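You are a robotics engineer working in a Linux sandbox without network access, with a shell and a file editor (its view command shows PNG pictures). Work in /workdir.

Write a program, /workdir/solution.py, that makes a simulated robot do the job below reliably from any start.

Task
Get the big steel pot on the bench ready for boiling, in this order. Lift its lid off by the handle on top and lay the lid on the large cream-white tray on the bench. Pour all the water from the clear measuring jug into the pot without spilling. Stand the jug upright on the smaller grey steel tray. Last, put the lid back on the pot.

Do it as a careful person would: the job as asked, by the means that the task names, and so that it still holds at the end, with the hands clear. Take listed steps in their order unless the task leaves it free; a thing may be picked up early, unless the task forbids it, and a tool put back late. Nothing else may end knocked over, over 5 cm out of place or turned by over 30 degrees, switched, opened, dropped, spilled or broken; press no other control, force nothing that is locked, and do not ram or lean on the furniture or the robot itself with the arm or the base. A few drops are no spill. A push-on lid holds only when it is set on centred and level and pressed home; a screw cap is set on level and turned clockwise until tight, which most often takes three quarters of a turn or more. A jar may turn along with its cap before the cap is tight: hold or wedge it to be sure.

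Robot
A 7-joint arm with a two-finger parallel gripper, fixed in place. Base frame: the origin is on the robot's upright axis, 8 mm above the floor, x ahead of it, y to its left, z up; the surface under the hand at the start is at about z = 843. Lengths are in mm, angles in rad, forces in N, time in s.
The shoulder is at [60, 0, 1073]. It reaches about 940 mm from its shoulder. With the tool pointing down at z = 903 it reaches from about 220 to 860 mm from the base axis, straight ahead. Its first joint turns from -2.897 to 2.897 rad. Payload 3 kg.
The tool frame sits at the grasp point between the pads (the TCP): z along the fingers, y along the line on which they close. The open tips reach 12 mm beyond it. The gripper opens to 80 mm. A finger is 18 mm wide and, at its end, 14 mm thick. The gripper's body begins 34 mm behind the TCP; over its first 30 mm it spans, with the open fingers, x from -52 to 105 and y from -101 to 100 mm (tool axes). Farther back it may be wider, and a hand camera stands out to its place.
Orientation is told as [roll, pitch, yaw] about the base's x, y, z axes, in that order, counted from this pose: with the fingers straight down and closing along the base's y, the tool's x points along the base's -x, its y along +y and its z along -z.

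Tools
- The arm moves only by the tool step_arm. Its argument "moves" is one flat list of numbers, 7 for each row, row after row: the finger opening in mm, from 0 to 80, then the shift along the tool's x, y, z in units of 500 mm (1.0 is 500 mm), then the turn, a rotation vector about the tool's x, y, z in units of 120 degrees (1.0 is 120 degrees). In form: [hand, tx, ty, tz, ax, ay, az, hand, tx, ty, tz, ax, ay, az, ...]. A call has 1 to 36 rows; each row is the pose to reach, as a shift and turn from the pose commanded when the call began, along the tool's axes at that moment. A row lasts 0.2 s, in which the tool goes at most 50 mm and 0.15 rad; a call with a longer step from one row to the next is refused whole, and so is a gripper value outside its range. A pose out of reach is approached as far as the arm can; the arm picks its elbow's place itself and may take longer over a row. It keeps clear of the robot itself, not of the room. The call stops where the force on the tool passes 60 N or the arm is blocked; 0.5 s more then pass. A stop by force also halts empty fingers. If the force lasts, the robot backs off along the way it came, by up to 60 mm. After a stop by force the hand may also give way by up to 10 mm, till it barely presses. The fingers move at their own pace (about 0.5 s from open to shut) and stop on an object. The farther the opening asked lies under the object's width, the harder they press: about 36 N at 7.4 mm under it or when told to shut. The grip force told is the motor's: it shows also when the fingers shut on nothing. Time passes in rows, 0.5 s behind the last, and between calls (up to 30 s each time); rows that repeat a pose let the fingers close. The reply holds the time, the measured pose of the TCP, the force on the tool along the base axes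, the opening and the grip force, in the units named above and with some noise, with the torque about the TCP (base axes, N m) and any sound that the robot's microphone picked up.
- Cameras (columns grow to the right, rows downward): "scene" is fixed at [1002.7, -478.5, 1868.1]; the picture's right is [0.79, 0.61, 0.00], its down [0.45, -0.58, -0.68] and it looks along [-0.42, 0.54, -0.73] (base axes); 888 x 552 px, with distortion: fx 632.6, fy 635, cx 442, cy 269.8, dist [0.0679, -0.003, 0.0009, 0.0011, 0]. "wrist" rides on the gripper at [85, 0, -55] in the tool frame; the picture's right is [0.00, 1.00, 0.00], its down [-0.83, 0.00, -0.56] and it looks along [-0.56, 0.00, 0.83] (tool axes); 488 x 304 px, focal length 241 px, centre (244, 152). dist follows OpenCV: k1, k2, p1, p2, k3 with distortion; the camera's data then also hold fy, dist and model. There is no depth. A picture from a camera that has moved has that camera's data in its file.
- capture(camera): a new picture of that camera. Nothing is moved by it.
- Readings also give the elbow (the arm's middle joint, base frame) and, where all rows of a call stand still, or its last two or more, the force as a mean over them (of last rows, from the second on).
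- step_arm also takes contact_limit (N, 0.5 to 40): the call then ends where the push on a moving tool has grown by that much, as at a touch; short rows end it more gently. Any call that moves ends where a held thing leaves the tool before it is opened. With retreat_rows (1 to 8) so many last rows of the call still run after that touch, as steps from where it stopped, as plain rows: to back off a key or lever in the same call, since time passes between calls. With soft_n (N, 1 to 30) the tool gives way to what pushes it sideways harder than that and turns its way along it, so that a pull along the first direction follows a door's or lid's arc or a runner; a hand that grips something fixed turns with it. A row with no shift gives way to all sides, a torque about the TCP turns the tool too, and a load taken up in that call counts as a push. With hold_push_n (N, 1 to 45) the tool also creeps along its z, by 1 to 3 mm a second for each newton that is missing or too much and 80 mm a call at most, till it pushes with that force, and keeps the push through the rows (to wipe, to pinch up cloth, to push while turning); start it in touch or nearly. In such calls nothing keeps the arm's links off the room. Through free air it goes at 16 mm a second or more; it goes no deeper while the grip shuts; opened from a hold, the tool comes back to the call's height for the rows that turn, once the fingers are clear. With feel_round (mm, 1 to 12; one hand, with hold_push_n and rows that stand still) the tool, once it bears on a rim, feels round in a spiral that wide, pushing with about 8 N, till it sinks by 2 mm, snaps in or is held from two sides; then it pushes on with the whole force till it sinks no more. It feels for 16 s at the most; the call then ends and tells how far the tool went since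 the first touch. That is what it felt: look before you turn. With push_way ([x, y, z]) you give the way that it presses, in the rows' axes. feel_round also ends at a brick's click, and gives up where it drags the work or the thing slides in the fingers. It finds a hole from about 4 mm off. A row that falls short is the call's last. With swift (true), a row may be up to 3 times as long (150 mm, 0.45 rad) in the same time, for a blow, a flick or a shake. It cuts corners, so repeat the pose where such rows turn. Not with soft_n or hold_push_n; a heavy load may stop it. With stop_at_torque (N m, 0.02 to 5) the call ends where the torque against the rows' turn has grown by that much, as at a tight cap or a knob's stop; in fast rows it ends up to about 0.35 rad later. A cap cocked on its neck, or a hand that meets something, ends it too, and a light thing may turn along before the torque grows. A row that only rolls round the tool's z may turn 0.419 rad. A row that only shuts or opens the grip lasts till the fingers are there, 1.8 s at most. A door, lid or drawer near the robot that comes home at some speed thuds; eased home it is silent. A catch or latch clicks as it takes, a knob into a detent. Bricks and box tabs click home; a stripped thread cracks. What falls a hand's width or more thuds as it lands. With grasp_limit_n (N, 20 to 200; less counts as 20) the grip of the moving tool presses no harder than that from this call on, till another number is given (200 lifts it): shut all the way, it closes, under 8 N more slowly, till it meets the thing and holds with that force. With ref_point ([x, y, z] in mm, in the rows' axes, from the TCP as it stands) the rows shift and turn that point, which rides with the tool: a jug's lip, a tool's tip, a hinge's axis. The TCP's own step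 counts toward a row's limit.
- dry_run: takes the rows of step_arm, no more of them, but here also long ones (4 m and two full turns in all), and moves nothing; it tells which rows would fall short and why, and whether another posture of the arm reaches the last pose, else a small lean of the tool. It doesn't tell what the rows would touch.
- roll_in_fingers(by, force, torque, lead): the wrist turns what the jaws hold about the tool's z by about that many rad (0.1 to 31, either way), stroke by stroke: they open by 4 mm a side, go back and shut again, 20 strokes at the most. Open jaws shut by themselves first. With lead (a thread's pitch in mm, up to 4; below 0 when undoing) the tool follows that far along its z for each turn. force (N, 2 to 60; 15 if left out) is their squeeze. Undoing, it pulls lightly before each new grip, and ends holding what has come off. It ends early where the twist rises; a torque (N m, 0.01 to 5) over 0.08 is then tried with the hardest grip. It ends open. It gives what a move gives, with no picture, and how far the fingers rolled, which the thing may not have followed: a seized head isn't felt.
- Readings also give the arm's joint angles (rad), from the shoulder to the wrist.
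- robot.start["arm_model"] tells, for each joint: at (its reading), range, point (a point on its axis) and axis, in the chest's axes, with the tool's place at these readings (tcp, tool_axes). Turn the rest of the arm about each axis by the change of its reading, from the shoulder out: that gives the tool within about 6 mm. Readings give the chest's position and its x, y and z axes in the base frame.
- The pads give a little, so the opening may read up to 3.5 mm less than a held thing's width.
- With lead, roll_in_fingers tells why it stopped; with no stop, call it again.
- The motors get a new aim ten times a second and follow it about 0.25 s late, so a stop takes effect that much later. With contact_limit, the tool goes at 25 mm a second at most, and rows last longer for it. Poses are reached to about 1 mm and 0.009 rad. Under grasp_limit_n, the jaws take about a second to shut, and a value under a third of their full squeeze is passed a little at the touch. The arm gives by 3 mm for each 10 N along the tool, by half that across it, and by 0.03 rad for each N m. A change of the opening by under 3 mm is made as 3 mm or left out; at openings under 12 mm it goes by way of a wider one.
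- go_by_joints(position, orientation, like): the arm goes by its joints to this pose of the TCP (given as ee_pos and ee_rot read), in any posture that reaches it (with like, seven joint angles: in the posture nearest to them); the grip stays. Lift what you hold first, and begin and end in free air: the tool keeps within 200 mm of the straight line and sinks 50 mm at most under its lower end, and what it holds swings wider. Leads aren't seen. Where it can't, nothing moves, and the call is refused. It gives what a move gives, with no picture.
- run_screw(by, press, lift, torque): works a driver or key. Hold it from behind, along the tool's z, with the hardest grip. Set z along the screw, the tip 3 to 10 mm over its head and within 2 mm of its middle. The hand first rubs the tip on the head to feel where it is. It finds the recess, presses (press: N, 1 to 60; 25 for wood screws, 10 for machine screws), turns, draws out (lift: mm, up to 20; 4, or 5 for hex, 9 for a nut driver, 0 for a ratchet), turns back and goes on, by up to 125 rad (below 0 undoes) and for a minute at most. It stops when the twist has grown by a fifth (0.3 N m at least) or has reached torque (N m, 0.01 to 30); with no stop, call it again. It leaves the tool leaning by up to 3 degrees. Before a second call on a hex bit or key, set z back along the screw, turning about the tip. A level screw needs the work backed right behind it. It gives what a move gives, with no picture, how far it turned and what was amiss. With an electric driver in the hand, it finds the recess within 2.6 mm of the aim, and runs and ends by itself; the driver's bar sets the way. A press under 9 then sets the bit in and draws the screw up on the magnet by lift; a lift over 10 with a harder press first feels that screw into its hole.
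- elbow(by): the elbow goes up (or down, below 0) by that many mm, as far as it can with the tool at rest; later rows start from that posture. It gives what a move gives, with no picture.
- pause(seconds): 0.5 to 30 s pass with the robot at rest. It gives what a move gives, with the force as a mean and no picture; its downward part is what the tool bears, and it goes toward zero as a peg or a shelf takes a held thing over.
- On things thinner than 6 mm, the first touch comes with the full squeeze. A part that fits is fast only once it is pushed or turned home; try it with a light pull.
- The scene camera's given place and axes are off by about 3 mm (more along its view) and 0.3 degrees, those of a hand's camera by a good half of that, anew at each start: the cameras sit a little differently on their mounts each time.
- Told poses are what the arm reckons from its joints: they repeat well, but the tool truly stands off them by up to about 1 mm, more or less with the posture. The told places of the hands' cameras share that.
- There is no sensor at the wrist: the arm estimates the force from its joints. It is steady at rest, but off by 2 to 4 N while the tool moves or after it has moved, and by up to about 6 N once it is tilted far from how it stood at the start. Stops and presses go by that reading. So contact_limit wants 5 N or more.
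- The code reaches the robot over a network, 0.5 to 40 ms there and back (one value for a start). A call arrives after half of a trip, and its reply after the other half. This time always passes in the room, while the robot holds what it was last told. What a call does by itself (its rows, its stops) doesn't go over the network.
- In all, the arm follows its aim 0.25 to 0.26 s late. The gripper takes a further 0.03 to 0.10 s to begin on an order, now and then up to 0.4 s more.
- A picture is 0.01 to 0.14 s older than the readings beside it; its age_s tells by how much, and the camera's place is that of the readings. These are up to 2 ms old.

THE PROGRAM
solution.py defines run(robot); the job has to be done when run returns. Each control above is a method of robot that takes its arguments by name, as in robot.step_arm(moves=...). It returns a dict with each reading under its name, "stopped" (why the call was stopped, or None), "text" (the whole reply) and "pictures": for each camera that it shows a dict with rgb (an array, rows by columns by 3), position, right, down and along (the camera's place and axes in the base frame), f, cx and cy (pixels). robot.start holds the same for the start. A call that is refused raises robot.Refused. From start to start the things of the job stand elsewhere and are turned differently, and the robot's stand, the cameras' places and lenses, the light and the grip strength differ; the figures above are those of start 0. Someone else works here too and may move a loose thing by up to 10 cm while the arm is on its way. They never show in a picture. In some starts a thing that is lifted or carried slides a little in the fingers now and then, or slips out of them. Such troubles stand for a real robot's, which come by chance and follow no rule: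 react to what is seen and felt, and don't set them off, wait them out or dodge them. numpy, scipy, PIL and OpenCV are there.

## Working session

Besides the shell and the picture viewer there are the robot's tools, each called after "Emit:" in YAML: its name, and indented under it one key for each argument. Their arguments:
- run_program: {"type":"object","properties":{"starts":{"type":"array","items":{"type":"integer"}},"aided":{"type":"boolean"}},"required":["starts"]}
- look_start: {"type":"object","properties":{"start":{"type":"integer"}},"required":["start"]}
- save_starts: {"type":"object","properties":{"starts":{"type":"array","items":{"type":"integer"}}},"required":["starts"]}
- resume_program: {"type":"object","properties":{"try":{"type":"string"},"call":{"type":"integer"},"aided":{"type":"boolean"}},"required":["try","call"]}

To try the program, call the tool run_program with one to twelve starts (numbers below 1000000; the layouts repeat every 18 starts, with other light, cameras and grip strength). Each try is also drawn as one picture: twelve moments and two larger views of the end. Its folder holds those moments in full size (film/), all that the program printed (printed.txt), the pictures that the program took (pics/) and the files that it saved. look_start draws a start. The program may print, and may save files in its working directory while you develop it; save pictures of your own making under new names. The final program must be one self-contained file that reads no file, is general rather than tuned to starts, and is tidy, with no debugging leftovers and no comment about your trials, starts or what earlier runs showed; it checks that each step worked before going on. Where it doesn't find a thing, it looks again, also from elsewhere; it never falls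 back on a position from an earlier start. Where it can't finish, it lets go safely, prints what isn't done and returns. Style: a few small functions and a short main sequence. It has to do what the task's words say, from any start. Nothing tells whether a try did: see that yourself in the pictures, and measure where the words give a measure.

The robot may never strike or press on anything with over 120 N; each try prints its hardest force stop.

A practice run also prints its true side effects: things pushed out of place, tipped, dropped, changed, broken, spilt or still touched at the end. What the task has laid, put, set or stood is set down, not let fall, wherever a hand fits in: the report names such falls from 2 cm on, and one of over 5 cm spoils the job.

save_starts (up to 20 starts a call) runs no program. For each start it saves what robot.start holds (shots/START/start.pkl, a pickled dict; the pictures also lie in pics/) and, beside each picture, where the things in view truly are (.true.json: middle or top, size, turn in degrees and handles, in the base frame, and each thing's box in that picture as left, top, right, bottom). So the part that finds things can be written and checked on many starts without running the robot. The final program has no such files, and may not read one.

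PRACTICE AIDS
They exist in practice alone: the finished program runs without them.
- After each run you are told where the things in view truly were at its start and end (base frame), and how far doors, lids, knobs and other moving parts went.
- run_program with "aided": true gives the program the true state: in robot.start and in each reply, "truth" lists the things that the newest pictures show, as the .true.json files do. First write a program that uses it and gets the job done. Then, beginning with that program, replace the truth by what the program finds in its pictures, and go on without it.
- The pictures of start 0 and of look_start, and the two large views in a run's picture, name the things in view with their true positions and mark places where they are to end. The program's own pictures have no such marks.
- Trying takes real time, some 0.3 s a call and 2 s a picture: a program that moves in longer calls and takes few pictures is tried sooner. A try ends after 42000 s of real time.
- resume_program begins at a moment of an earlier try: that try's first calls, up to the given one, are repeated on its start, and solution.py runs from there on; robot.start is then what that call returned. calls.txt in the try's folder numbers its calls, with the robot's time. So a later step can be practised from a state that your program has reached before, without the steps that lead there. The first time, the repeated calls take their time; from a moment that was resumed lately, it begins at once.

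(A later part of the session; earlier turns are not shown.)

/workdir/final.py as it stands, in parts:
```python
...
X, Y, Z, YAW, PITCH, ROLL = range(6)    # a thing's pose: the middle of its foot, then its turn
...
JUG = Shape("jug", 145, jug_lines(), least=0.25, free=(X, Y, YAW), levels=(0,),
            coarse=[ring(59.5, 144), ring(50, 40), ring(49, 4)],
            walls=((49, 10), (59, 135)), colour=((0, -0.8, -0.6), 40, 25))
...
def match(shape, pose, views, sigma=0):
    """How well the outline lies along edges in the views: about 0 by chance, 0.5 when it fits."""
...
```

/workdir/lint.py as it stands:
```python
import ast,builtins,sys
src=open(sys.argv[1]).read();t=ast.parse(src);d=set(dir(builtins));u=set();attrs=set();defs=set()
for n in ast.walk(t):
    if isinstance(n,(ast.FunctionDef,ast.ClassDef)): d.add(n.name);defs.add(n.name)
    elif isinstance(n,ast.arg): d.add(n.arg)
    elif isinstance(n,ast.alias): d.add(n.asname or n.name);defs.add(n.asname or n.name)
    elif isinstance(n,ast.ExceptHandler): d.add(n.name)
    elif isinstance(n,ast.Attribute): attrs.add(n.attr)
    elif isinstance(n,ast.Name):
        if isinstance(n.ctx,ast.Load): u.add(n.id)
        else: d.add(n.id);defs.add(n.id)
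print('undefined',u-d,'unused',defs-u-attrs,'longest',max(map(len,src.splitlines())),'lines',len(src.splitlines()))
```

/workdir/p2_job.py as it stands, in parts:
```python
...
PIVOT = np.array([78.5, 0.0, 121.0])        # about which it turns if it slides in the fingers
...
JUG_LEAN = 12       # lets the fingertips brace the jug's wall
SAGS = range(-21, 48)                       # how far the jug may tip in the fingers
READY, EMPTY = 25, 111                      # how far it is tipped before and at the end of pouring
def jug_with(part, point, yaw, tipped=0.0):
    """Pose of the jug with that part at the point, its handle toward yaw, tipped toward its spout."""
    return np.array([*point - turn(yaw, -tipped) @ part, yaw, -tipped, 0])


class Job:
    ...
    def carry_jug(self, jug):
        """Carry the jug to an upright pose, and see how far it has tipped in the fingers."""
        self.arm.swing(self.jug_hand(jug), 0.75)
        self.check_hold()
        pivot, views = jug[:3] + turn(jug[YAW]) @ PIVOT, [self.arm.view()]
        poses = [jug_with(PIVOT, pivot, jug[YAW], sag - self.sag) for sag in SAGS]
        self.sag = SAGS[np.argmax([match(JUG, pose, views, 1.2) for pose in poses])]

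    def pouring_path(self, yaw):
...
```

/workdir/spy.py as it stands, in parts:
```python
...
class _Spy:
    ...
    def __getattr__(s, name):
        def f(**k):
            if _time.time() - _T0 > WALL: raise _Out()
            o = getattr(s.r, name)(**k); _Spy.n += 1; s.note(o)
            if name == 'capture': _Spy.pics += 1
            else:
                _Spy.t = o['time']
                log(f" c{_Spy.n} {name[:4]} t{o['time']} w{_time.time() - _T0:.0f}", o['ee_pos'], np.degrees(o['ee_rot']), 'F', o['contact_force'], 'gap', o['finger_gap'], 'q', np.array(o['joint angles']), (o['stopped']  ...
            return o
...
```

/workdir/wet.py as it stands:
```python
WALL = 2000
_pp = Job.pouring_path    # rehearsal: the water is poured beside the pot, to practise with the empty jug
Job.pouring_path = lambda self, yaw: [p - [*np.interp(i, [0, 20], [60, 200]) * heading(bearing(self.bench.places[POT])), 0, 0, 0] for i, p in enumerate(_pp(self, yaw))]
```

Emit:
resume_program:
  try: "032_start210"
  call: 81
  aided: true

```text
start 210: the program crashed; ended at 183 s after 9 calls; force stops 0; side effects: kitchen jug is still touched; picture: runs/033_start210/film.png
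truly, at the start (base frame, mm): stock pot lid middle [581.0, 414.0, 1080.0], turned -43.0 degrees; customer tray middle [233.0, 419.0, 868.0], turned -42.0 degrees; measuring jug middle [515.0, 82.0, 931.0], turned 63.0 degrees; stock pot middle [666.0, 397.0, 954.0], turned -37.0 degrees; greasy tray middle [758.0, -127.0, 873.0], turned -119.0 degrees
truly, at the end (base frame, mm): stock pot lid middle [233.0, 420.0, 901.0], turned 36.0 degrees; customer tray middle [233.0, 419.0, 868.0], turned -42.0 degrees; measuring jug middle [713.0, -104.0, 955.0], turned 155.0 degrees; stock pot middle [666.0, 397.0, 954.0], turned -37.0 degrees; greasy tray middle [758.0, -127.0, 873.0], turned -119.0 degrees; packing bench drawer two middle [807.0, -126.0, 730.0], slid to 0.0 (shut 0.0, open 288.0); packing bench drawer one middle [544.0, 124.0, 730.0], slid to 0.0 (shut 0.0, open 288.0); utensil steriliser door middle [1122.0, -199.0, 1038.0], turned to 0.0 degrees (shut 0.0, open 105.0)
truly, parts that move: packing bench drawer one slides from 0 (shut) to 288 (open) mm: 0 at the start, 0 to 0 on the way, 0 at the end; packing bench drawer two slides from 0 (shut) to 288 (open) mm: 0 at the start, 0 to 0 on the way, 0 at the end; utensil steriliser door turns from 0 (shut) to 105 (open) degrees: 0 at the start, 0 to 0 on the way, 0 at the end
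Traceback (most recent call last):
  File "solution.py", line 830, in run
    job.carry_jug(job.resting_on(STEEL_TRAY, 154.7, 80)); job.set_down(job.resting_on(STEEL_TRAY, 154.7)); job.bench.locate(JUG)
                                                          ~~~~~~~~~~~~^^^^^^^^^^^^^^^^^^^^^^^^^^^^^^^^^^^
  File "solution.py", line 600, in set_down
    raise Setback(f"the {self.held.name} did not come to rest at the right height")
<run_path>.Setback: the jug did not come to rest at the right height
```

```bash
cd /workdir; sed -E 's/ w[0-9]+//; s/ +/ /g; s/: the force.*//' runs/033_start210/log.txt | head -14 | cut -c1-150
```

```text
 c1 step t172.8 [694.0, -96.0, 1082.8] [ -0.1 30.9 154.6] F [0.7, -1.2, -4.7] gap 21.8 q [-0.1 0.1 -0.1 2.1 -0.3 0.4 -2.6] 
RET carry_jug [''] None 43 42
 c3 step t175.2 [686.6, -92.8, 1059.4] [ 0.7 54.7 155.3] F [1.8, -0.9, -4.9] gap 21.8 q [ 0. 0.1 -0.2 2.1 -1.8 0.2 -1.2] 
 c4 step t177.3 [687.5, -92.7, 1037.6] [ -0.1 55.1 154.4] F [0.8, -1.7, -5.4] gap 22.1 q [ 0. 0.1 -0.2 2.1 -1.9 0.2 -1. ] stopped in row 8
 c5 step t178.4 [684.7, -92.0, 1059.1] [ 0.8 58.9 155.6] F [0.7, -2.4, -5.3] gap 21.8 q [ 0. 0.1 -0.2 2.1 -2. 0.2 -1. ] 
 c6 step t180.5 [685.5, -91.6, 1038.9] [ 0. 59.1 154.8] F [0.4, -1.0, -4.9] gap 22.1 q [ 0. 0.1 -0.2 2.1 -2.1 0.2 -0.8] stopped in row 8
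 c7 step t181.4 [684.9, -91.7, 1058.5] [ 0.7 58.6 155.4] F [1.0, -1.4, -5.4] gap 21.8 q [ 0. 0.1 -0.2 2.1 -2. 0.2 -1. ] 
 c8 step t183.3 [685.7, -91.7, 1041.5] [ 0.1 59.1 154.7] F [0.8, -1.4, -3.6] gap 22.1 q [ 0. 0.1 -0.2 2.1 -2.1 0.2 -0.9] stopped in row 7
```

```bash
cd /workdir; python3 - <<'E'
s=open('p2_job.py').read()
s=s.replace("SAGS = range(-21, 48)","SAGS = range(-30, 31)")
s=s.replace('''        poses = [jug_with(PIVOT, pivot, jug[YAW], sag - self.sag) for sag in SAGS]
        self.sag = SAGS[np.argmax([match(JUG, pose, views, 1.2) for pose in poses])]
''','''        changes = np.array(SAGS) - self.sag
        fits = [match(JUG, jug_with(PIVOT, pivot, jug[YAW], change), views, 1.2) for change in changes]
        self.sag += changes[np.argmax(fits - 0.002 * abs(changes))]
''')
open('p2_job.py','w').write(s)
s=open('spy.py').read()
s=s.replace("'gap', o['finger_gap'],","'gap', o['finger_gap'], f\"g{o['gripper_force']:.0f} jt{_Spy.T.get('measuring jug', {}).get('tilt')}\",")
open('spy.py','w').write(s)
E
cat p1_vision.py p2_job.py > final.py; python3 lint.py final.py; cat final.py spy.py wet.py > solution.py
```

```text
undefined set() unused {'run', '__init__', '_'} longest 109 lines 757
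```

Emit:
run_program:
  starts: [210,324]
  aided: true

```text
start 210: the program ran to its end; ended at 270 s after 120 calls; force stops 0; side effects: spilled 246 ml or g; something was spilt; picture: runs/034_start210/film.png
truly, at the start (base frame, mm): stock pot lid middle [581.0, 414.0, 1080.0], turned -43.0 degrees; customer tray middle [233.0, 419.0, 868.0], turned -42.0 degrees; measuring jug middle [515.0, 82.0, 931.0], turned 63.0 degrees; stock pot middle [666.0, 397.0, 954.0], turned -37.0 degrees; greasy tray middle [758.0, -127.0, 873.0], turned -119.0 degrees
truly, at the end (base frame, mm): stock pot lid middle [667.0, 396.0, 1073.0], turned -48.0 degrees; customer tray middle [233.0, 419.0, 868.0], turned -42.0 degrees; measuring jug middle [747.0, -121.0, 935.0], turned 155.0 degrees; stock pot middle [666.0, 397.0, 954.0], turned -37.0 degrees; greasy tray middle [758.0, -127.0, 873.0], turned -119.0 degrees
truly, parts that move: film wrapper power switch turns from 0 (shut) to 90 (open) degrees: 0 at the start, 0 to 0 on the way, 0 at the end; packing bench drawer one slides from 0 (shut) to 288 (open) mm: 0 at the start, 0 to 0 on the way, 0 at the end; packing bench drawer two slides from 0 (shut) to 288 (open) mm: 0 at the start, 0 to 0 on the way, 0 at the end; utensil steriliser door turns from 0 (shut) to 105 (open) degrees: 0 at the start, 0 to 0 on the way, 0 at the end
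Done.
time 270.4 wall 760

start 324: the program ran to its end; ended at 266 s after 119 calls; force stops 0; side effects: spilled 291 ml or g; spilled 10 ml, which were soaked up; something was spilt; picture: runs/034_start324/film.png
truly, at the start (base frame, mm): stock pot lid middle [566.0, 285.0, 1064.0], turned -52.0 degrees; customer tray middle [224.0, 373.0, 852.0], turned -122.0 degrees; measuring jug middle [432.0, 37.0, 915.0], turned 122.0 degrees; stock pot middle [657.0, 289.0, 938.0], turned 37.0 degrees; greasy tray middle [698.0, -151.0, 857.0], turned -26.0 degrees; empty food tray middle [653.0, 558.0, 1455.0], turned -52.0 degrees
truly, at the end (base frame, mm): stock pot lid middle [657.0, 290.0, 1057.0], turned -55.0 degrees; customer tray middle [224.0, 373.0, 852.0], turned -122.0 degrees; measuring jug middle [688.0, -147.0, 919.0], turned 167.0 degrees; stock pot middle [657.0, 289.0, 938.0], turned 37.0 degrees; greasy tray middle [698.0, -151.0, 857.0], turned -26.0 degrees
truly, parts that move: film wrapper power switch turns from 0 (shut) to 90 (open) degrees: 0 at the start, 0 to 0 on the way, 0 at the end; packing bench drawer one slides from 0 (shut) to 288 (open) mm: 0 at the start, 0 to 0 on the way, 0 at the end; packing bench drawer two slides from 0 (shut) to 288 (open) mm: 0 at the start, 0 to 0 on the way, 0 at the end
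Done.
time 265.6 wall 878
```

```bash
cd /workdir; for s in 210 324; do sed -E 's/ w[0-9]+//; s/ +/ /g; s/ q \[[^]]*\]//; s/ F \[[^]]*\]//; s/: the force.*//' runs/034_start$s/log.txt | sed -n "/RET carry_jug/,\$p" | grep -v "FIND\|update_place" | head -20 | cut -c1-100; done
```

```text
RET carry_jug [''] None 12 11
 c69 step t149.9 [474.3, 419.0, 1243.8] [ 0.2 -0.9 103.1] gap 21.8 g21 jt24 
 c71 step t157.8 [444.0, 338.2, 1240.5] [ -0.5 -35.8 103.5] gap 21.8 g21 jt59 
 c72 step t165.5 [463.2, 254.0, 1214.7] [ -1.4 -71.8 104.1] gap 21.8 g21 jt95 
 c73 step t171.0 [471.2, 219.2, 1208.1] [ -5. -86.7 107.8] gap 21.8 g21 jt110 
 c74 step t175.3 [473.4, 418.8, 1244.2] [ 0. -1.4 103.5] gap 21.8 g21 jt20 
 c75 step t177.4 [397.7, 343.2, 1224.5] [ -0.1 24. 103. ] gap 21.8 g21 jt5 
RET carry_jug [''] None 7 7
RET attempt ['pour'] True 
 c77 step t183.4 [599.4, -96.8, 1223.6] [ 0.5 19. 155. ] gap 21.8 g20 jt1 
RET carry_jug [''] None 7 6
 c79 step t185.7 [698.0, -97.1, 1081.4] [ -0.4 19. 154.6] gap 21.8 g21 jt0 
RET carry_jug [''] None 7 7
 c83 step t187.1 [697.1, -97.3, 1056.7] [ 0.3 19. 154.8] gap 21.8 g21 jt1 
 c84 step t191.0 [697.7, -97.3, 999.9] [ -0.2 19.3 154.7] gap 21.6 g21 jt0 stopped in row 17
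RELEASE {'measuring jug': 0, 'stock pot lid': 0}
 c85 step t192.4 [697.8, -97.3, 999.9] [ 0.3 19.1 154.9] gap 24.8 g0 jt0 
 c86 step t193.7 [697.7, -97.3, 1000.0] [ 0.3 19.1 154.9] gap 79.6 g0 jt0 
 c87 step t195.1 [697.5, -98.0, 1139.2] [ 0.3 19. 154.9] gap 79.6 g0 jt0 
 c88 step t201.2 [612.3, -217.6, 1139.7] [ 0.4 -14.9 31.6] gap 79.6 g0 jt0 
RET carry_jug [''] None 3 2
 c68 step t152.8 [468.5, 334.1, 1225.1] [ -0.2 9.7 -84.3] gap 22.0 g20 jt24 
 c70 step t160.7 [428.0, 258.4, 1221.1] [ 0.2 45.1 -84.1] gap 22.0 g20 jt59 
 c71 step t168.4 [436.4, 175.2, 1195.8] [ 0.6 81.1 -83.7] gap 22.0 g20 jt95 
 c72 step t173.9 [439.8, 139.9, 1189.3] [178.6 83.8 94. ] gap 22.0 g20 jt110 
 c73 step t178.2 [467.4, 333.1, 1226.1] [ 0. 10.3 -83.9] gap 22.0 g20 jt24 
 c74 step t180.3 [432.0, 304.0, 1206.1] [ -0.1 -15.3 -84.4] gap 22.0 g20 jt1 
RET carry_jug [''] None 2 2
RET attempt ['pour'] True 
 c76 step t186.2 [596.2, -125.1, 1206.7] [ -0.1 -14.3 -12.9] gap 22.0 g20 jt1 
RET carry_jug [''] None 1 1
 c78 step t188.3 [635.0, -134.6, 1061.0] [ 0. -12.8 -13.4] gap 22.0 g20 jt1 
RET carry_jug [''] None 0 2
 c82 step t189.6 [635.6, -134.5, 1038.1] [ 0.1 -12.2 -13.4] gap 22.0 g20 jt2 
 c83 step t193.5 [636.0, -135.3, 983.5] [ 0.2 -12.8 -13.4] gap 22.0 g20 jt0 stopped in row 17
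RELEASE {'measuring jug': 0, 'stock pot lid': 0}
 c84 step t194.6 [635.6, -135.0, 983.5] [ 0.3 -12.3 -13.3] gap 25.9 g0 jt0 
 c85 step t196.1 [635.6, -135.0, 983.6] [ 0.3 -12.3 -13.3] gap 79.2 g0 jt0 
 c86 step t197.4 [635.6, -135.4, 1123.2] [ 0.3 -12.3 -13.3] gap 79.2 g0 jt0 
 c87 step t199.7 [624.2, -39.9, 1123.9] [ -0.2 -8.3 -55. ] gap 79.2 g0 jt0 
```

```bash
cd /workdir; cat p1_vision.py p2_job.py > final.py; python3 lint.py final.py; cp final.py solution.py; wc -l solution.py; cat solution.py | sed -n 1,400p
```

```text
undefined set() unused {'_', '__init__', 'run'} longest 109 lines 757
757 solution.py
"""Take the lid off the pot, pour the jug into the pot, put the jug away and the lid back on.

Things are found by matching wire outlines of their shapes to the edges in the pictures.
Lengths are in mm and angles in degrees.
"""
from contextlib import suppress
from dataclasses import dataclass
from itertools import cycle

import cv2
import numpy as np
from scipy.optimize import minimize
from scipy.signal import fftconvolve
from scipy.spatial.transform import Rotation

UP = np.array([0.0, 0.0, 1.0])
X, Y, Z, YAW, PITCH, ROLL = range(6)    # a thing's pose: the middle of its foot, then its turn


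def heading(angle):
    """Level unit vector, or one for each angle."""
    angle = np.radians(angle)
    return np.stack([np.cos(angle), np.sin(angle), 0 * angle], -1)


def turn(yaw, pitch=0.0, roll=0.0):
    return Rotation.from_euler("ZYX", [yaw, pitch, roll], degrees=True).as_matrix()


def tilt(pose):
    return float(np.hypot(pose[PITCH], pose[ROLL]))


def apart(a, b):
    """Level distance between two points or poses."""
    return float(np.hypot(a[X] - b[X], a[Y] - b[Y]))


# ---------------------------------------------------------------- shapes

def ring(radius, z):
    return radius * heading(np.linspace(0, 360, 49)) + z * UP


def rectangle(length, width, z, corner=15):
    """The four sides of a level rectangle, without its rounded corners."""
    x, y = length / 2, width / 2
    return ([np.linspace([corner - x, s * y, z], [x - corner, s * y, z], 17) for s in (-1, 1)]
            + [np.linspace([s * x, corner - y, z], [s * x, y - corner, z], 13) for s in (-1, 1)])


def jug_lines():
    """Rim with the spout toward -x, foot, and the edges of the handle toward +x."""
    angle = np.linspace(0, 360, 73)
    radius = np.interp(abs(angle - 180), [0, 5, 15, 25, 35], [72, 70.5, 64.5, 60.5, 59.5])
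    lines = [radius[:, None] * heading(angle) + 144 * UP, ring(49, 4)[::2]]
    for y in (-10.5, 10.5):
        lines.append(np.linspace([62, y, 134], [94, y, 134], 9))
        lines.append(np.linspace([95, y, 130], [94, y, 40], 19))
    return lines


def pad_lines():
    """Edges of the open fingers' dark pads, about the TCP with x ahead and z up."""
    corners = np.array([[-10.7, 37.8, -8.6], [-10.7, 47.9, -8.6], [-10.7, 48.1, 5.7],
                        [-10.7, 46.7, 6.3], [6.7, 47.3, 5.8], [6.7, 39.3, 5.8]])
    return [np.linspace(corners[i], corners[i + 1], 12)[1:-1] * [1, side, 1]
            for side in (-1, 1) for i in (0, 1, 3, 4)]


@dataclass(eq=False)
class Shape:
    name: str
    height: float
    lines: list                 # polylines of the outline, in the thing's own frame
    least: float = 0.5          # the poorest match that counts as found
    free: tuple = (X, Y, Z)     # the parts of its pose that are measured
    coarse: list = None         # level polylines to search by, if not its outline
    levels: tuple = (-8, 0, 8)  # the heights over the bench at which it is searched for
    turns: range = range(1)     # and the turns
    walls: tuple = ()           # (radius, z) at both ends of a round wall
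    colour: tuple = ()          # (Lab weights, radius, z) of a patch that stands out from the bench


PADS = Shape("finger pads", 15, pad_lines())
POT = Shape("pot", 191, [ring(120.5, 191.5), ring(117, 183), ring(117, 4)[::2]], least=0.45,
            coarse=[ring(119, 189), ring(117, 4)[::2]], walls=((117.5, 15), (118, 165)))
COVERED_POT = Shape("pot", POT.height, [ring(117, 4)], least=0.22, free=(X, Y), levels=(0,), walls=POT.walls)
LID = Shape("lid", 60, [ring(122, 10), ring(20, 52)[::2]], free=(X, Y, Z, PITCH, ROLL),
            levels=(POT.height, 10))
JUG = Shape("jug", 145, jug_lines(), least=0.25, free=(X, Y, YAW), levels=(0,),
            coarse=[ring(59.5, 144), ring(50, 40), ring(49, 4)],
            walls=((49, 10), (59, 135)), colour=((0, -0.8, -0.6), 40, 25))
CREAM_TRAY = Shape("cream tray", 20, rectangle(318, 238, 20), least=0.6, free=(X, Y, Z, YAW),
                   turns=range(0, 180, 3))
STEEL_TRAY = Shape("steel tray", 30, rectangle(238, 168, 30) + rectangle(219, 149, 5), free=(X, Y, Z, YAW),
                   turns=range(0, 180, 4))


# ---------------------------------------------------------------- vision

CELL = 4    # of the level grids on which things are searched for


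def blur(image, sigma):
    return cv2.GaussianBlur(image, (0, 0), sigma) if sigma else image


def edge_map(lab):
    """Edge direction (as a doubled angle) and strength, evened out for contrast and grain."""
    lab = blur(lab, 0.7)
    gx, gy = cv2.Sobel(lab, -1, 1, 0) / 8, cv2.Sobel(lab, -1, 0, 1) / 8
    xx, yy, xy = (gx * gx).sum(2), (gy * gy).sum(2), (gx * gy).sum(2)
    energy = xx + yy
    scale = 0.5 * energy + blur(energy, 3) + np.median(energy) + 1e-3
    return np.dstack([(yy - xx) / scale, -2 * xy / scale])


def as_complex(pairs):
    return pairs[..., 0] + 1j * pairs[..., 1]


def camera_axes(picture):
    return np.array([picture[key] for key in ("right", "down", "along")], float)


class View:
    """A picture with its camera, whose place may be corrected by an offset along its own axes."""

    def __init__(self, picture, offset=(0, 0, 0)):
        self.axes = camera_axes(picture)
        self.origin = np.array(picture["position"], float) + offset @ self.axes
        self.focal = np.array([picture["f"], picture.get("fy", picture["f"])])
        self.centre = np.array([picture["cx"], picture["cy"]]) - 0.5
        self.distortion = picture.get("dist", np.zeros(5))
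        self.lab = cv2.cvtColor(np.asarray(picture["rgb"], np.float32) / 255, cv2.COLOR_RGB2Lab)
        edges = edge_map(self.lab)
        self.edges = {sigma: blur(edges, sigma) for sigma in (0, 1.2, 3)}

    def project(self, points):
        x, y, depth = np.moveaxis((points - self.origin) @ self.axes.T, -1, 0)
        x, y = (np.clip(v / np.maximum(depth, 1), -1.3, 1.3) for v in (x, y))
        k1, k2, p1, p2, k3 = self.distortion
        r = x * x + y * y
        k = 1 + r * (k1 + r * (k2 + r * k3)) + 2 * (p1 * y + p2 * x)
        return np.stack([x * k + p2 * r, y * k + p1 * r], -1) * self.focal + self.centre

    def shows(self, pixels):
        return ((pixels >= 0) & (pixels <= np.array(self.lab.shape[1::-1]) - 1)).all(-1)

    @staticmethod
    def sample(image, pixels):
        grid = pixels.reshape(-1, pixels.shape[-2], 2).astype(np.float32)
        return cv2.remap(image, grid, None, cv2.INTER_LINEAR).reshape(*pixels.shape[:-1], -1)


def pieces(lines):
    """Both ends of each short piece of the polylines."""
    return np.concatenate([np.stack([line[:-1], line[1:]]) for line in lines], 1)


def outline(shape, pose, eye):
    """The pieces that make up the thing's outline as seen from eye."""
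    axes = turn(*pose[YAW:])
    lines = list(shape.lines)
    if shape.walls:
        x, y, z = (eye - pose[:3]) @ axes
        (r0, z0), (r1, z1) = shape.walls
        grazing = (r0 + (r1 - r0) * (z - z0) / (z1 - z0)) / max(np.hypot(x, y), 1)
        for side in (-1, 1) if grazing < 0.8 else ():
            out = heading(np.degrees(np.arctan2(y, x) + side * np.arccos(grazing)))
            lines.append(np.linspace(r0 * out + z0 * UP, r1 * out + z1 * UP, 13))
    return pieces(lines) @ axes.T + pose[:3]


def match(shape, pose, views, sigma=0):
    """How well the outline lies along edges in the views: about 0 by chance, 0.5 when it fits."""
    total, count = 0.0, 0.0
    for view in views:
        a, b = view.project(outline(shape, pose, view.origin))
        along = np.exp(-2j * np.angle(as_complex(b - a)))
        total += (as_complex(view.sample(view.edges[sigma], (a + b) / 2)) * along).real.sum()
        count += 0.85 * view.shows(a).sum() + 0.15 * len(a)
    return total / count


def refine(shape, pose, views, free, sigmas=(3, 1.2, 0)):
    """Shift the free parts of the pose until the outline fits best."""
    pose, basis = np.array(pose, float), np.eye(6)[list(free)]
    for sigma in sigmas:
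        simplex = np.vstack([np.zeros(len(free)), np.eye(len(free))]) * (1 + sigma)
        best = minimize(lambda step: -match(shape, pose + step @ basis, views, sigma), simplex[0],
                        method="Nelder-Mead", options=dict(initial_simplex=simplex, xatol=0.1, fatol=1e-3))
        pose = pose + best.x @ basis
    return pose


def plan_edges(views, grid):
    """The views' edges carried onto a level grid of points."""
    total, count = 0, 0.5
    for view in views:
        pixels = view.project(grid)
        edges = as_complex(view.sample(view.edges[1.2], pixels))
        along = np.sqrt(edges).conj()
        by_x, by_y = np.gradient(as_complex(pixels))
        level = (by_y * along).imag - 1j * (by_x * along).imag
        total = total + abs(edges) * np.exp(2j * np.angle(level))
        count = count + view.shows(pixels)
    return total / count


def plan_colour(views, grid, weights, size):
    """How far patches of that size on a level grid stand out from their surroundings in colour."""
    total, count = 0, 0.5
    for view in views:
        pixels = view.project(grid)
        shown = view.shows(pixels).astype(float)
        tint = view.sample(view.lab, pixels) @ weights * shown
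        inner, outer = (blur(tint, s) / (blur(shown, s) + 1e-6) for s in (size / 2, size * 1.2))
        total, count = total + np.clip((inner - outer) / 2, -1, 1) * shown, count + shown
    return total / count


def plan_match(plans, ends, half):
    """How well level pieces lie along the plans' edges, with the thing's middle at each cell in turn."""
    score = 0
    for z, plan in plans.items():
        a, b = ends[:, ends[0, :, Z] == z]
        kernel = np.zeros((2 * half + 1,) * 2, complex)
        rows, columns, _ = (half - np.round((a + b) / 2 / CELL).astype(int)).T
        np.add.at(kernel, (rows, columns), np.exp(-2j * np.angle(as_complex(b - a))))
        score = score + fftconvolve(plan, kernel, "valid").real / ends.shape[1]
    return score


def candidates(shape, views, middle, span, taken=(), number=5):
    """The pose middle, and the likeliest ones within span of it that aren't at a place already taken."""
    yield middle
    ends = pieces(shape.coarse or shape.lines)
    half = int(np.hypot(ends[..., X], ends[..., Y]).max() / CELL) + 2
    steps = np.arange(-(span // CELL) - half, span // CELL + half + 1) * CELL
    grid = np.stack(np.meshgrid(steps, steps, [0], indexing="ij"), -1)[:, :, 0] + middle[:3]
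    inner = np.s_[half:-half, half:-half]
    plans = {z: plan_edges(views, grid + z * UP) for z in set(ends[0, :, Z])}
    scores = [plan_match(plans, np.round(ends @ turn(yaw).T, 3), half) for yaw in shape.turns]
    best, yaws = np.max(scores, 0), np.array(shape.turns)[np.argmax(scores, 0)]
    if shape.colour:
        weights, radius, z = shape.colour
        best += 0.3 * plan_colour(views, grid + z * UP, weights, radius / CELL)[inner]

    def rule_out(place, radius):
        best[np.linalg.norm(grid[inner][..., :2] - place[:2], axis=2) < radius] = -1

    for place in taken:
        rule_out(place, 170)
    for _ in range(number):
        at = np.unravel_index(best.argmax(), best.shape)
        yield np.array([*grid[inner][at], yaws[at], 0, 0])
        rule_out(grid[inner][at], 25)


def find(shape, views, guesses, free):
    """The best pose that the guesses lead to, and how well it matches."""
    results = []
    for pose in guesses:
        if shape is JUG:
            pose = refine(shape, pose, views, (X, Y), (3,))
            turned = [np.array([*pose[:3], yaw, 0, 0]) for yaw in range(0, 360, 3)]
            pose = max(turned, key=lambda p: match(shape, p, views, 1.2))
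        pose = refine(shape, pose, views, free)
        results.append((pose, match(shape, pose, views)))
    return max(results, key=lambda result: result[1])


def mount_offset(view, hand):
    """How far the wrist camera sits from its told place, judged by where it shows the open pads."""
    shifts = np.stack(np.meshgrid(*[np.arange(-6, 7, 2)] * 3, [0], [0], [0]), -1).reshape(-1, 6)
    seen = max(hand + shifts, key=lambda pose: match(PADS, pose, [view], 3))
    seen = refine(PADS, seen, [view], PADS.free)
    return view.axes @ (hand - seen)[:3]


# ---------------------------------------------------------------- arm

SHOULDER = np.array([60.0, 0.0, 0.0])       # a point on the first joint's axis
FINGERS_DOWN = np.diag([-1.0, 1.0, -1.0])   # the tool's axes when the hand is not turned
OPEN, SHUT = 80, 0
TOUCH = 8                                   # N


class Setback(Exception):
    """A step did not go as planned, but may be tried again."""


class NotFound(Exception):
    """A thing could not be seen from anywhere."""


def bearing(point):
    return np.degrees(np.arctan2(point[Y], point[X] - SHOULDER[X]))


def twist(point, yaw):
    """The hand's turn against the arm, within the range of the wrist."""
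    return (yaw - bearing(point) + 135) % 360 - 135


def hand_at(point, yaw, lean):
    """Pose of the hand, with the fingers leaning from straight down toward yaw."""
    return np.array([*point[:3], yaw, -lean, 0.0])


def raised(pose, z):
    return np.array([pose[X], pose[Y], z, *pose[YAW:]])


def around(angle, radius, z):
    return SHOULDER + radius * heading(angle) + z * UP


def to_polar(pose):
    return np.array([bearing(pose), apart(pose, SHOULDER), pose[Z], twist(pose, pose[YAW]), *pose[PITCH:]])


def from_polar(angle, radius, z, twisted, pitch, roll):
    return np.array([*around(angle, radius, z), angle + twisted, pitch, roll])


class Arm:
    def __init__(self, robot):
        self.robot, self.reading = robot, robot.start
        self.opening = OPEN
        self.wrist_offsets, self.scene_offset = [], np.zeros(3)

    @property
    def pose(self):
        return np.array([*self.reading["ee_pos"], *np.degrees(self.reading["ee_rot"][::-1])])

    def follow(self, poses, **options):
        """Go through the poses, one to a row. Tells whether the hand got to the last one."""
        start = self.pose
        for first in range(0, len(poses), 36):
            rows, axes, moves = poses[first:first + 36], turn(*start[YAW:]) @ FINGERS_DOWN, []
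            for pose in rows:
                turned = Rotation.from_matrix(axes.T @ turn(*pose[YAW:]) @ FINGERS_DOWN).as_rotvec()
                moves += [self.opening, *(pose - start)[:3] @ axes / 500, *np.degrees(turned) / 120]
            try:
                self.reading = self.robot.step_arm(moves=[float(value) for value in moves], **options)
            except self.robot.Refused as refusal:
                raise Setback(f"a move was refused: {refusal}") from None
            start = rows[-1]
            if self.reading["stopped"] or np.linalg.norm((self.pose - start)[:3]) > 12:
                return False
        return True

    def travel(self, poses):
        """Go through the poses in free air."""
        if not self.follow(poses):
            raise Setback(self.reading["stopped"] or "the hand fell short of its aim")

    def line(self, point, step):
        way = np.array([*(point[:3] - self.pose[:3]), 0, 0, 0])
        return np.linspace(self.pose, self.pose + way, int(np.linalg.norm(way) / step) + 2)[1:]

    def rise(self, z, step=40):
        if self.pose[Z] < z - 5:
            self.travel(self.line(raised(self.pose, z), step))

    def feel(self, point):
        """Creep toward the point. Tells whether the hand was held up on the way."""
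        return not self.follow(self.line(point, 4), contact_limit=TOUCH)

    def swing(self, goal, pace=1.0):
        """Go to the pose on an arc about the robot, starting and stopping softly."""
        a, b = to_polar(self.pose), to_polar(goal)
        angle, radius, z, twisted, pitch, roll = b - a
        length = np.linalg.norm([np.radians(angle) * max(a[1], b[1]), radius, z])
        rows = max(length / 27, np.linalg.norm([angle + twisted, pitch, roll]) / 4.7) / pace
        calls = int(rows / 36) + 1
        t = np.linspace(0, 1, int(rows / calls) + 2)[1:]
        for call in range(calls):
            self.travel([from_polar(*a + (b - a) * part) for part in (call + t * t * (3 - 2 * t)) / calls])

    def grip(self, opening):
        self.opening = opening
        self.follow([self.pose] * 2)

    def release(self):
        """Loosen the grip, so that what is held settles between the fingers, and then open them."""
        self.grip(min(self.reading["finger_gap"] + 3.5, OPEN))
        self.grip(OPEN)

    def unwind(self):
        """Bring the elbow back over the arm if it has drifted aside and there is room for it."""
        joints = self.reading["joint angles"]
        if abs(joints[2]) > 0.5:
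            angle, twisted = np.radians(to_polar(self.pose)[[0, 3]]).tolist()
            with suppress(self.robot.Refused):
                self.reading = self.robot.go_by_joints(
                    position=self.reading["ee_pos"], orientation=self.reading["ee_rot"],
```

```bash
cd /workdir; sed -n 400,760p solution.py
```

```text
                    position=self.reading["ee_pos"], orientation=self.reading["ee_rot"],
                    like=[angle, 0, 0, joints[3], 0, joints[5], -twisted])

    def view(self, camera="wrist"):
        """Take a picture. The first few of the open hand also serve to calibrate its camera."""
        picture = self.robot.capture(camera=camera)["pictures"][camera]
        if camera == "scene":
            return View(picture, self.scene_offset)
        if self.opening == OPEN and len(self.wrist_offsets) < 9:
            self.wrist_offsets.append(mount_offset(View(picture), self.pose))
        return View(picture, np.median(self.wrist_offsets, 0))


# ---------------------------------------------------------------- finding things

CLEAR = 280     # height over the bench at which the hand, empty or with the lid, passes over the things
CAMERA = np.array([-85.0, 0.0, 55.0])       # the wrist camera, about the TCP with x ahead and z up
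SIGHT = np.array([0.56, 0.0, -0.83])


class Bench:
    """Looks for the things and knows where they were last seen."""

    def __init__(self, arm):
        self.arm, self.places = arm, {}
        self.top = 850.0    # roughly; it is measured on the things that stand on it
        scene = arm.robot.start["pictures"]["scene"]
        eye, along = np.array(scene["position"]), np.array(scene["along"])
        self.bearing = bearing(eye + along * (self.top - eye[Z]) / along[Z])
        self.survey_shifts = cycle((0, 12, -12))

    def stand_back(self, angle):
        """Take the empty hand to a place high over the bench's near edge."""
        self.arm.rise(self.top + CLEAR)
        self.arm.swing(hand_at(around(angle, 400, self.top + 450), angle, -15))

    def look_at(self, point, side):
        """A close view of the point, from one side of the arm."""
        hand = hand_at(point, bearing(point) + side, np.clip((apart(point, SHOULDER) - 590) / 8, -12, 15))
        camera, sight = turn(*hand[YAW:]) @ CAMERA, turn(*hand[YAW:]) @ SIGHT
        distance = max(320, (point[Z] - camera[Z] - self.top - CLEAR) / sight[Z])
        hand[:3] -= camera + distance * sight
        self.arm.rise(self.top + CLEAR)
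        self.arm.swing(hand)
        return self.arm.view()

    def guesses(self, shape, views, middle, span):
        """Where the thing may be. The steel tray is not looked for where the cream one lies."""
        taken = [self.places[CREAM_TRAY]] if shape is STEEL_TRAY else []
        for level in shape.levels:
            yield from candidates(shape, views, raised(middle, self.top + level), span, taken)

    def survey(self, *shapes):
        """Search the whole bench for these things, each time from other places."""
        views = []
        for angle in self.bearing + next(self.survey_shifts) + np.array([-48, -15, 18, 51]):
            with suppress(Setback):     # a view from short of the planned place serves as well
                self.stand_back(np.clip(angle, -85, 85))
            views.append(self.arm.view())
        views.append(self.arm.view("scene"))
        middle = np.array([*around(self.bearing, 450, 0), 0, 0, 0])
        for shape in shapes:
            guesses = self.guesses(shape, views, middle, 720)
            self.places[shape], _ = find(shape, views, guesses, sorted({*shape.free, Z}))

    def locate(self, shape):
        """Measure the thing from close by; search the bench if it isn't near its last place."""
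        for looks_left in reversed(range(4)):
            last = self.places[shape]
            if 200 < apart(last, SHOULDER) < 950 and abs(bearing(last)) < 105:
                sides = (-42, 42) if twist(self.arm.pose, self.arm.pose[YAW]) < 0 else (42, -42)
                views = [self.look_at(last[:3] + shape.height / 2 * UP, side) for side in sides]
                pose, score = find(shape, views, [last, *self.guesses(shape, views, last, 140)], shape.free)
                if score >= shape.least:
                    self.places[shape] = pose
                    if np.linalg.norm((pose - last)[:3]) < 60 or not looks_left:
                        return pose
                    continue
            if looks_left:
                self.survey(shape)
        raise NotFound(f"the {shape.name} was not found")

    def glance(self, shape, *cameras):
        """Where new pictures show the thing, near its last place; None if they don't show it."""
        last, views = self.places[shape], [self.arm.view(camera) for camera in cameras]
        free = [part for part in shape.free if part in (X, Y, YAW)]
        stayed = refine(shape, last, views, free, (1.2, 0))
        moved, score = find(shape, views, candidates(shape, views, last, 120), free)
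        pose = moved if score > 1.25 * match(shape, stayed, views) else stayed
        return pose if match(shape, pose, views) > 0.6 * shape.least else None

    def align_scene_camera(self, shape):
        """Make the scene camera agree with the wrist camera on a thing that has just been measured."""
        seen = self.glance(shape, "scene")
        if seen is not None and apart(seen, self.places[shape]) < 30:
            scene = self.arm.robot.start["pictures"]["scene"]
            self.arm.scene_offset += camera_axes(scene) @ (self.places[shape] - seen)[:3]

    def update_place(self, shape, *cameras):
        """Check on a thing from where the hand is. Tells whether it has moved."""
        seen = self.glance(shape, *cameras)
        if seen is None or apart(seen, self.places[shape]) < 18:
            return False
        self.places[shape] = seen
        return True


# ---------------------------------------------------------------- the job

KNOB = np.array([0.0, 0.0, 54.0])           # where the lid is held
HANDLE = np.array([66.5, 0.0, 136.0])       # where the jug is held
PIVOT = np.array([78.5, 0.0, 121.0])        # about which it turns if it slides in the fingers
LIP = np.array([-72.5, 0.0, 145.0])         # the tip of its spout
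TOE = np.array([-48.5, 0.0, 0.0])           # the edge of its foot under the spout
WIDTH = {LID: 40.3, JUG: 21.8}              # finger gap on the knob and on the handle
CARRY = {LID: CLEAR, JUG: 362}              # height of the hand at which these pass over the pot
REST = {CREAM_TRAY: 13, STEEL_TRAY: 4, POT: 184}    # how high the lid or the jug comes to rest on these
LID_LEAN = 25       # keeps the wrist clear of the shelf over the pot
JUG_LEAN = 12       # lets the fingertips brace the jug's wall
SAGS = range(-30, 31)                       # how far the jug may tip in the fingers
READY, EMPTY = 25, 111                      # how far it is tipped before and at the end of pouring


def jug_with(part, point, yaw, tipped=0.0):
    """Pose of the jug with that part at the point, its handle toward yaw, tipped toward its spout."""
    return np.array([*point - turn(yaw, -tipped) @ part, yaw, -tipped, 0])


class Job:
    def __init__(self, robot):
        self.arm = Arm(robot)
        self.bench = Bench(self.arm)
        self.held = None
        self.backhand = False   # whether the hand faces away from the held jug's spout
        self.sag = 0            # how far the held jug has tipped in the fingers

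    def find_things(self):
        bench = self.bench
        bench.survey(CREAM_TRAY, STEEL_TRAY, LID, JUG)
        bench.top = bench.locate(CREAM_TRAY)[Z]
        bench.align_scene_camera(CREAM_TRAY)
        bench.locate(STEEL_TRAY)
        bench.places[POT] = np.array([*bench.places[LID][:2], bench.top, 0, 0, 0])

    # Taking and setting down

    def face(self, shape):
        self.bench.stand_back(bearing(self.bench.places[shape]))
        self.arm.unwind()

    def resting_on(self, shape, yaw=0.0, above=0.0):
        return np.array([*self.bench.places[shape][:3] + (REST[shape] + above) * UP, yaw, 0, 0])

    def hand_on(self, shape, pose):
        return self.lid_hand(pose) if shape is LID else self.jug_hand(pose)

    def holding(self):
        return self.held is not None and self.arm.reading["finger_gap"] > WIDTH[self.held] / 2

    def check_hold(self):
        if not self.holding():
            raise Setback(f"the {self.held.name} slipped out of the fingers")

    def take(self, shape, hand, approach):
        """Come along approach to the hand pose, grip the thing and lift it to its carrying height."""
        arm, bench = self.arm, self.bench
        arm.swing(hand - [*approach, 0, 0, 0])
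        seen = bench.glance(shape, "wrist")
        if seen is None or apart(seen, bench.places[shape]) > 13:
            raise Setback(f"the {shape.name} is not seen where it was")
        if arm.feel(hand):
            raise Setback(f"the hand met something on its way to the {shape.name}")
        arm.grip(WIDTH[shape] + 4)      # so that the fingers meet it slowly
        arm.grip(SHUT)
        if abs(arm.reading["finger_gap"] - WIDTH[shape]) > 3:
            raise Setback(f"the fingers missed the {shape.name}'s handle")
        self.held = shape
        arm.rise(bench.top + CARRY[shape], step=6.5)
        self.check_hold()

    def carry_over(self, place):
        self.arm.swing(raised(self.hand_on(self.held, place), self.bench.top + CARRY[self.held]), 0.8)

    def set_down(self, place):
        """Lower the held thing until it rests in that pose, and let go."""
        arm, sag_seen = self.arm, self.sag
        for slack in (10, 15, 20):
            hand = self.hand_on(self.held, place)
            arm.swing(raised(hand, hand[Z] + 55), 0.6)
            rests = arm.feel(hand[:3] - 20 * UP)
            self.check_hold()
            early = arm.pose[Z] - hand[Z]
            if rests and -0.6 * slack < early < slack:
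                arm.release()
                self.bench.places[self.held], self.held = place, None
                return
            # A jug that hangs askew touches too early or too late, and is levelled by that measure.
            askew = np.interp(early, [-15, -5, 2, 37, 55], [-21, -10, 0, 20, 35])
            self.sag = np.clip(self.sag + round(askew), SAGS[0], SAGS[-1])
        self.sag = sag_seen
        raise Setback(f"the {self.held.name} did not come to rest at the right height")

    def let_go(self):
        """Put whatever is held back where it was taken from, and lift the open hand clear."""
        arm, bench = self.arm, self.bench
        arm.grip(arm.opening)   # lets the fingers finish closing after a slip
        with suppress(Setback):
            if self.holding():
                arm.rise(bench.top + CARRY[self.held], step=15)
                self.carry_over(bench.places[self.held])
                self.set_down(bench.places[self.held])
        if self.holding():
            arm.feel(raised(arm.pose, bench.top + 40))
        if self.held is not None:
            bench.places[self.held][:2], self.held = arm.pose[:2], None
        arm.release()
        arm.rise(bench.top + CLEAR + 20)

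    # The lid

    def lid_hand(self, lid):
        """The hand on the knob of a lid in that pose; low down it comes from the side, for elbow room."""
        axes = turn(*lid[YAW:]) if tilt(lid) > 2.2 else np.eye(3)
        yaw = bearing(lid) + (50 if lid[Z] < self.bench.top + POT.height / 2 else 0)
        angles = Rotation.from_matrix(axes @ turn(yaw, -LID_LEAN)).as_euler("ZYX", degrees=True)
        return np.array([*lid[:3] + axes @ KNOB, *angles])

    def move_lid(self, onto):
        """Carry the lid onto the middle of a thing. Returns the pose in which it is seen afterwards."""
        arm, bench = self.arm, self.bench
        hand = self.lid_hand(bench.locate(LID))
        self.take(LID, hand, turn(*hand[YAW:]) @ (-70 * UP))
        self.carry_over(self.resting_on(onto))
        if bench.update_place(onto, "scene"):
            self.carry_over(self.resting_on(onto))
        self.set_down(self.resting_on(onto))
        arm.travel(arm.line(arm.pose[:3] + turn(*arm.pose[YAW:]) @ (70 * UP), 30))
        return bench.locate(LID)

    def lay_lid_on_tray(self):
        self.face(LID)
        lid = self.move_lid(CREAM_TRAY)
        if apart(lid, self.bench.locate(CREAM_TRAY)) > 35 or tilt(lid) > 6:
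            raise Setback("the lid does not lie flat on the cream tray")

    def cover_pot(self):
        bench = self.bench
        self.face(POT)
        shape = COVERED_POT if bench.places[LID][Z] > bench.top + POT.height / 2 else POT
        bench.places[shape] = bench.places[POT]
        pot = bench.places[POT] = bench.locate(shape)
        lid = self.move_lid(POT)
        if apart(lid, pot) > 6 or tilt(lid) > 1.7:
            raise Setback("the lid does not sit level in the pot")

    # The jug

    def jug_hand(self, jug):
        """The hand on the handle of a jug in that pose."""
        point = jug[:3] + turn(*jug[YAW:]) @ (PIVOT + turn(0, self.sag) @ (HANDLE - PIVOT))
        lean = JUG_LEAN + self.sag + jug[PITCH]
        return hand_at(point, jug[YAW], -lean) if self.backhand else hand_at(point, jug[YAW] + 180, lean)

    def take_jug(self):
        jug = self.bench.locate(JUG)
        self.backhand = not -100 < twist(jug[:3] + turn(jug[YAW]) @ HANDLE, jug[YAW] + 180) < 135
        self.sag = 0
        self.take(JUG, self.jug_hand(jug), -110 * UP)

    def aloft(self, angle, radius, yaw):
        """Pose of the upright jug in a hand that is at that place, high over the things."""
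        return jug_with(HANDLE, around(angle, radius, self.bench.top + CARRY[JUG]), yaw)

    def carry_jug(self, jug):
        """Carry the jug to an upright pose, and see how far it has tipped in the fingers."""
        self.arm.swing(self.jug_hand(jug), 0.75)
        self.check_hold()
        pivot, views = jug[:3] + turn(jug[YAW]) @ PIVOT, [self.arm.view()]
        changes = np.array(SAGS) - self.sag
        fits = [match(JUG, jug_with(PIVOT, pivot, jug[YAW], change), views, 1.2) for change in changes]
        self.sag += changes[np.argmax(fits - 0.002 * abs(changes))]

    def pouring_path(self, yaw):
        """Hand poses that tip the jug with its lip low over the pot and its body clear of the rim."""
        pot, path = self.bench.places[POT], []
        for tipped in range(READY, EMPTY + 1):
            height = POT.height + 18 + max(4, (turn(yaw, -tipped) @ (LIP - TOE))[Z])
            short = np.interp(tipped, [READY, 42, 60], [135, 80, 45])   # out from under the shelf
            lip = pot[:3] - short * heading(bearing(pot)) + height * UP
            path.append(self.jug_hand(jug_with(LIP, lip, yaw, tipped)))
        return path

    def pour(self):
        arm, bench = self.arm, self.bench
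        self.face(POT)
        pot = bench.locate(POT)
        bench.align_scene_camera(POT)
        bench.top = bench.places[JUG][Z] = pot[Z]
        yaw = bearing(pot) + 70
        self.take_jug()
        beside = self.aloft(bearing(self.pouring_path(yaw)[0]), 480, yaw)
        self.carry_jug(beside)
        arm.swing(self.pouring_path(yaw)[0], 0.55)
        if bench.update_place(POT, "scene"):
            arm.swing(self.pouring_path(yaw)[0], 0.55)
        path, sag_before = self.pouring_path(yaw), self.sag
        drained = arm.follow(path + [path[-1]] * 10)
        reached = int(np.argmin([np.linalg.norm((pose - arm.pose)[:3]) for pose in path]))
        arm.travel(path[reached:0:-5] + [path[0]])
        self.carry_jug(beside)
        if not drained or self.sag < sag_before - 15:
            raise Setback("the jug was not tipped far enough to empty it")

    def stand_jug_on_tray(self):
        bench = self.bench
        if self.held is None:
            bench.locate(STEEL_TRAY)
            self.take_jug()
        angle = bearing(bench.places[STEEL_TRAY])
        yaw = angle + (165 if self.backhand else 180)
        self.carry_jug(self.aloft(angle, 550, yaw))
        self.carry_jug(self.resting_on(STEEL_TRAY, yaw, 80))
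        if bench.update_place(STEEL_TRAY, "wrist", "scene"):
            self.carry_jug(self.resting_on(STEEL_TRAY, yaw, 80))
        self.set_down(self.resting_on(STEEL_TRAY, yaw))
        jug = bench.locate(JUG)
        bench.update_place(STEEL_TRAY, "wrist", "scene")
        tray = bench.places[STEEL_TRAY]
        if any(abs((jug - tray)[:3] @ turn(tray[YAW]))[:2] > (62, 28)):
            raise Setback("the jug does not stand on the steel tray")

    def attempt(self, step, tries=7):
        """Do a step; after a setback let go safely and begin it anew. Tells whether it got done."""
        for _ in range(tries):
            try:
                step()
                return True
            except (Setback, NotFound) as trouble:
                print(f"Setback: {trouble}")
                with suppress(Setback):
                    self.let_go()
                if isinstance(trouble, NotFound):
                    break
        return False


def run(robot):
    job = Job(robot)
    steps = [("find the things", job.find_things),
             ("lay the lid on the cream tray", job.lay_lid_on_tray),
             ("pour the water into the pot", job.pour),
             ("stand the jug on the steel tray", job.stand_jug_on_tray),
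             ("put the lid back on the pot", job.cover_pot)]
    while steps and job.attempt(steps[0][1]):
        steps.pop(0)
    with suppress(Setback):
        job.bench.stand_back(bearing(job.arm.pose))
    print("Not done: " + "; ".join(name for name, _ in steps) if steps else "Done.")
```

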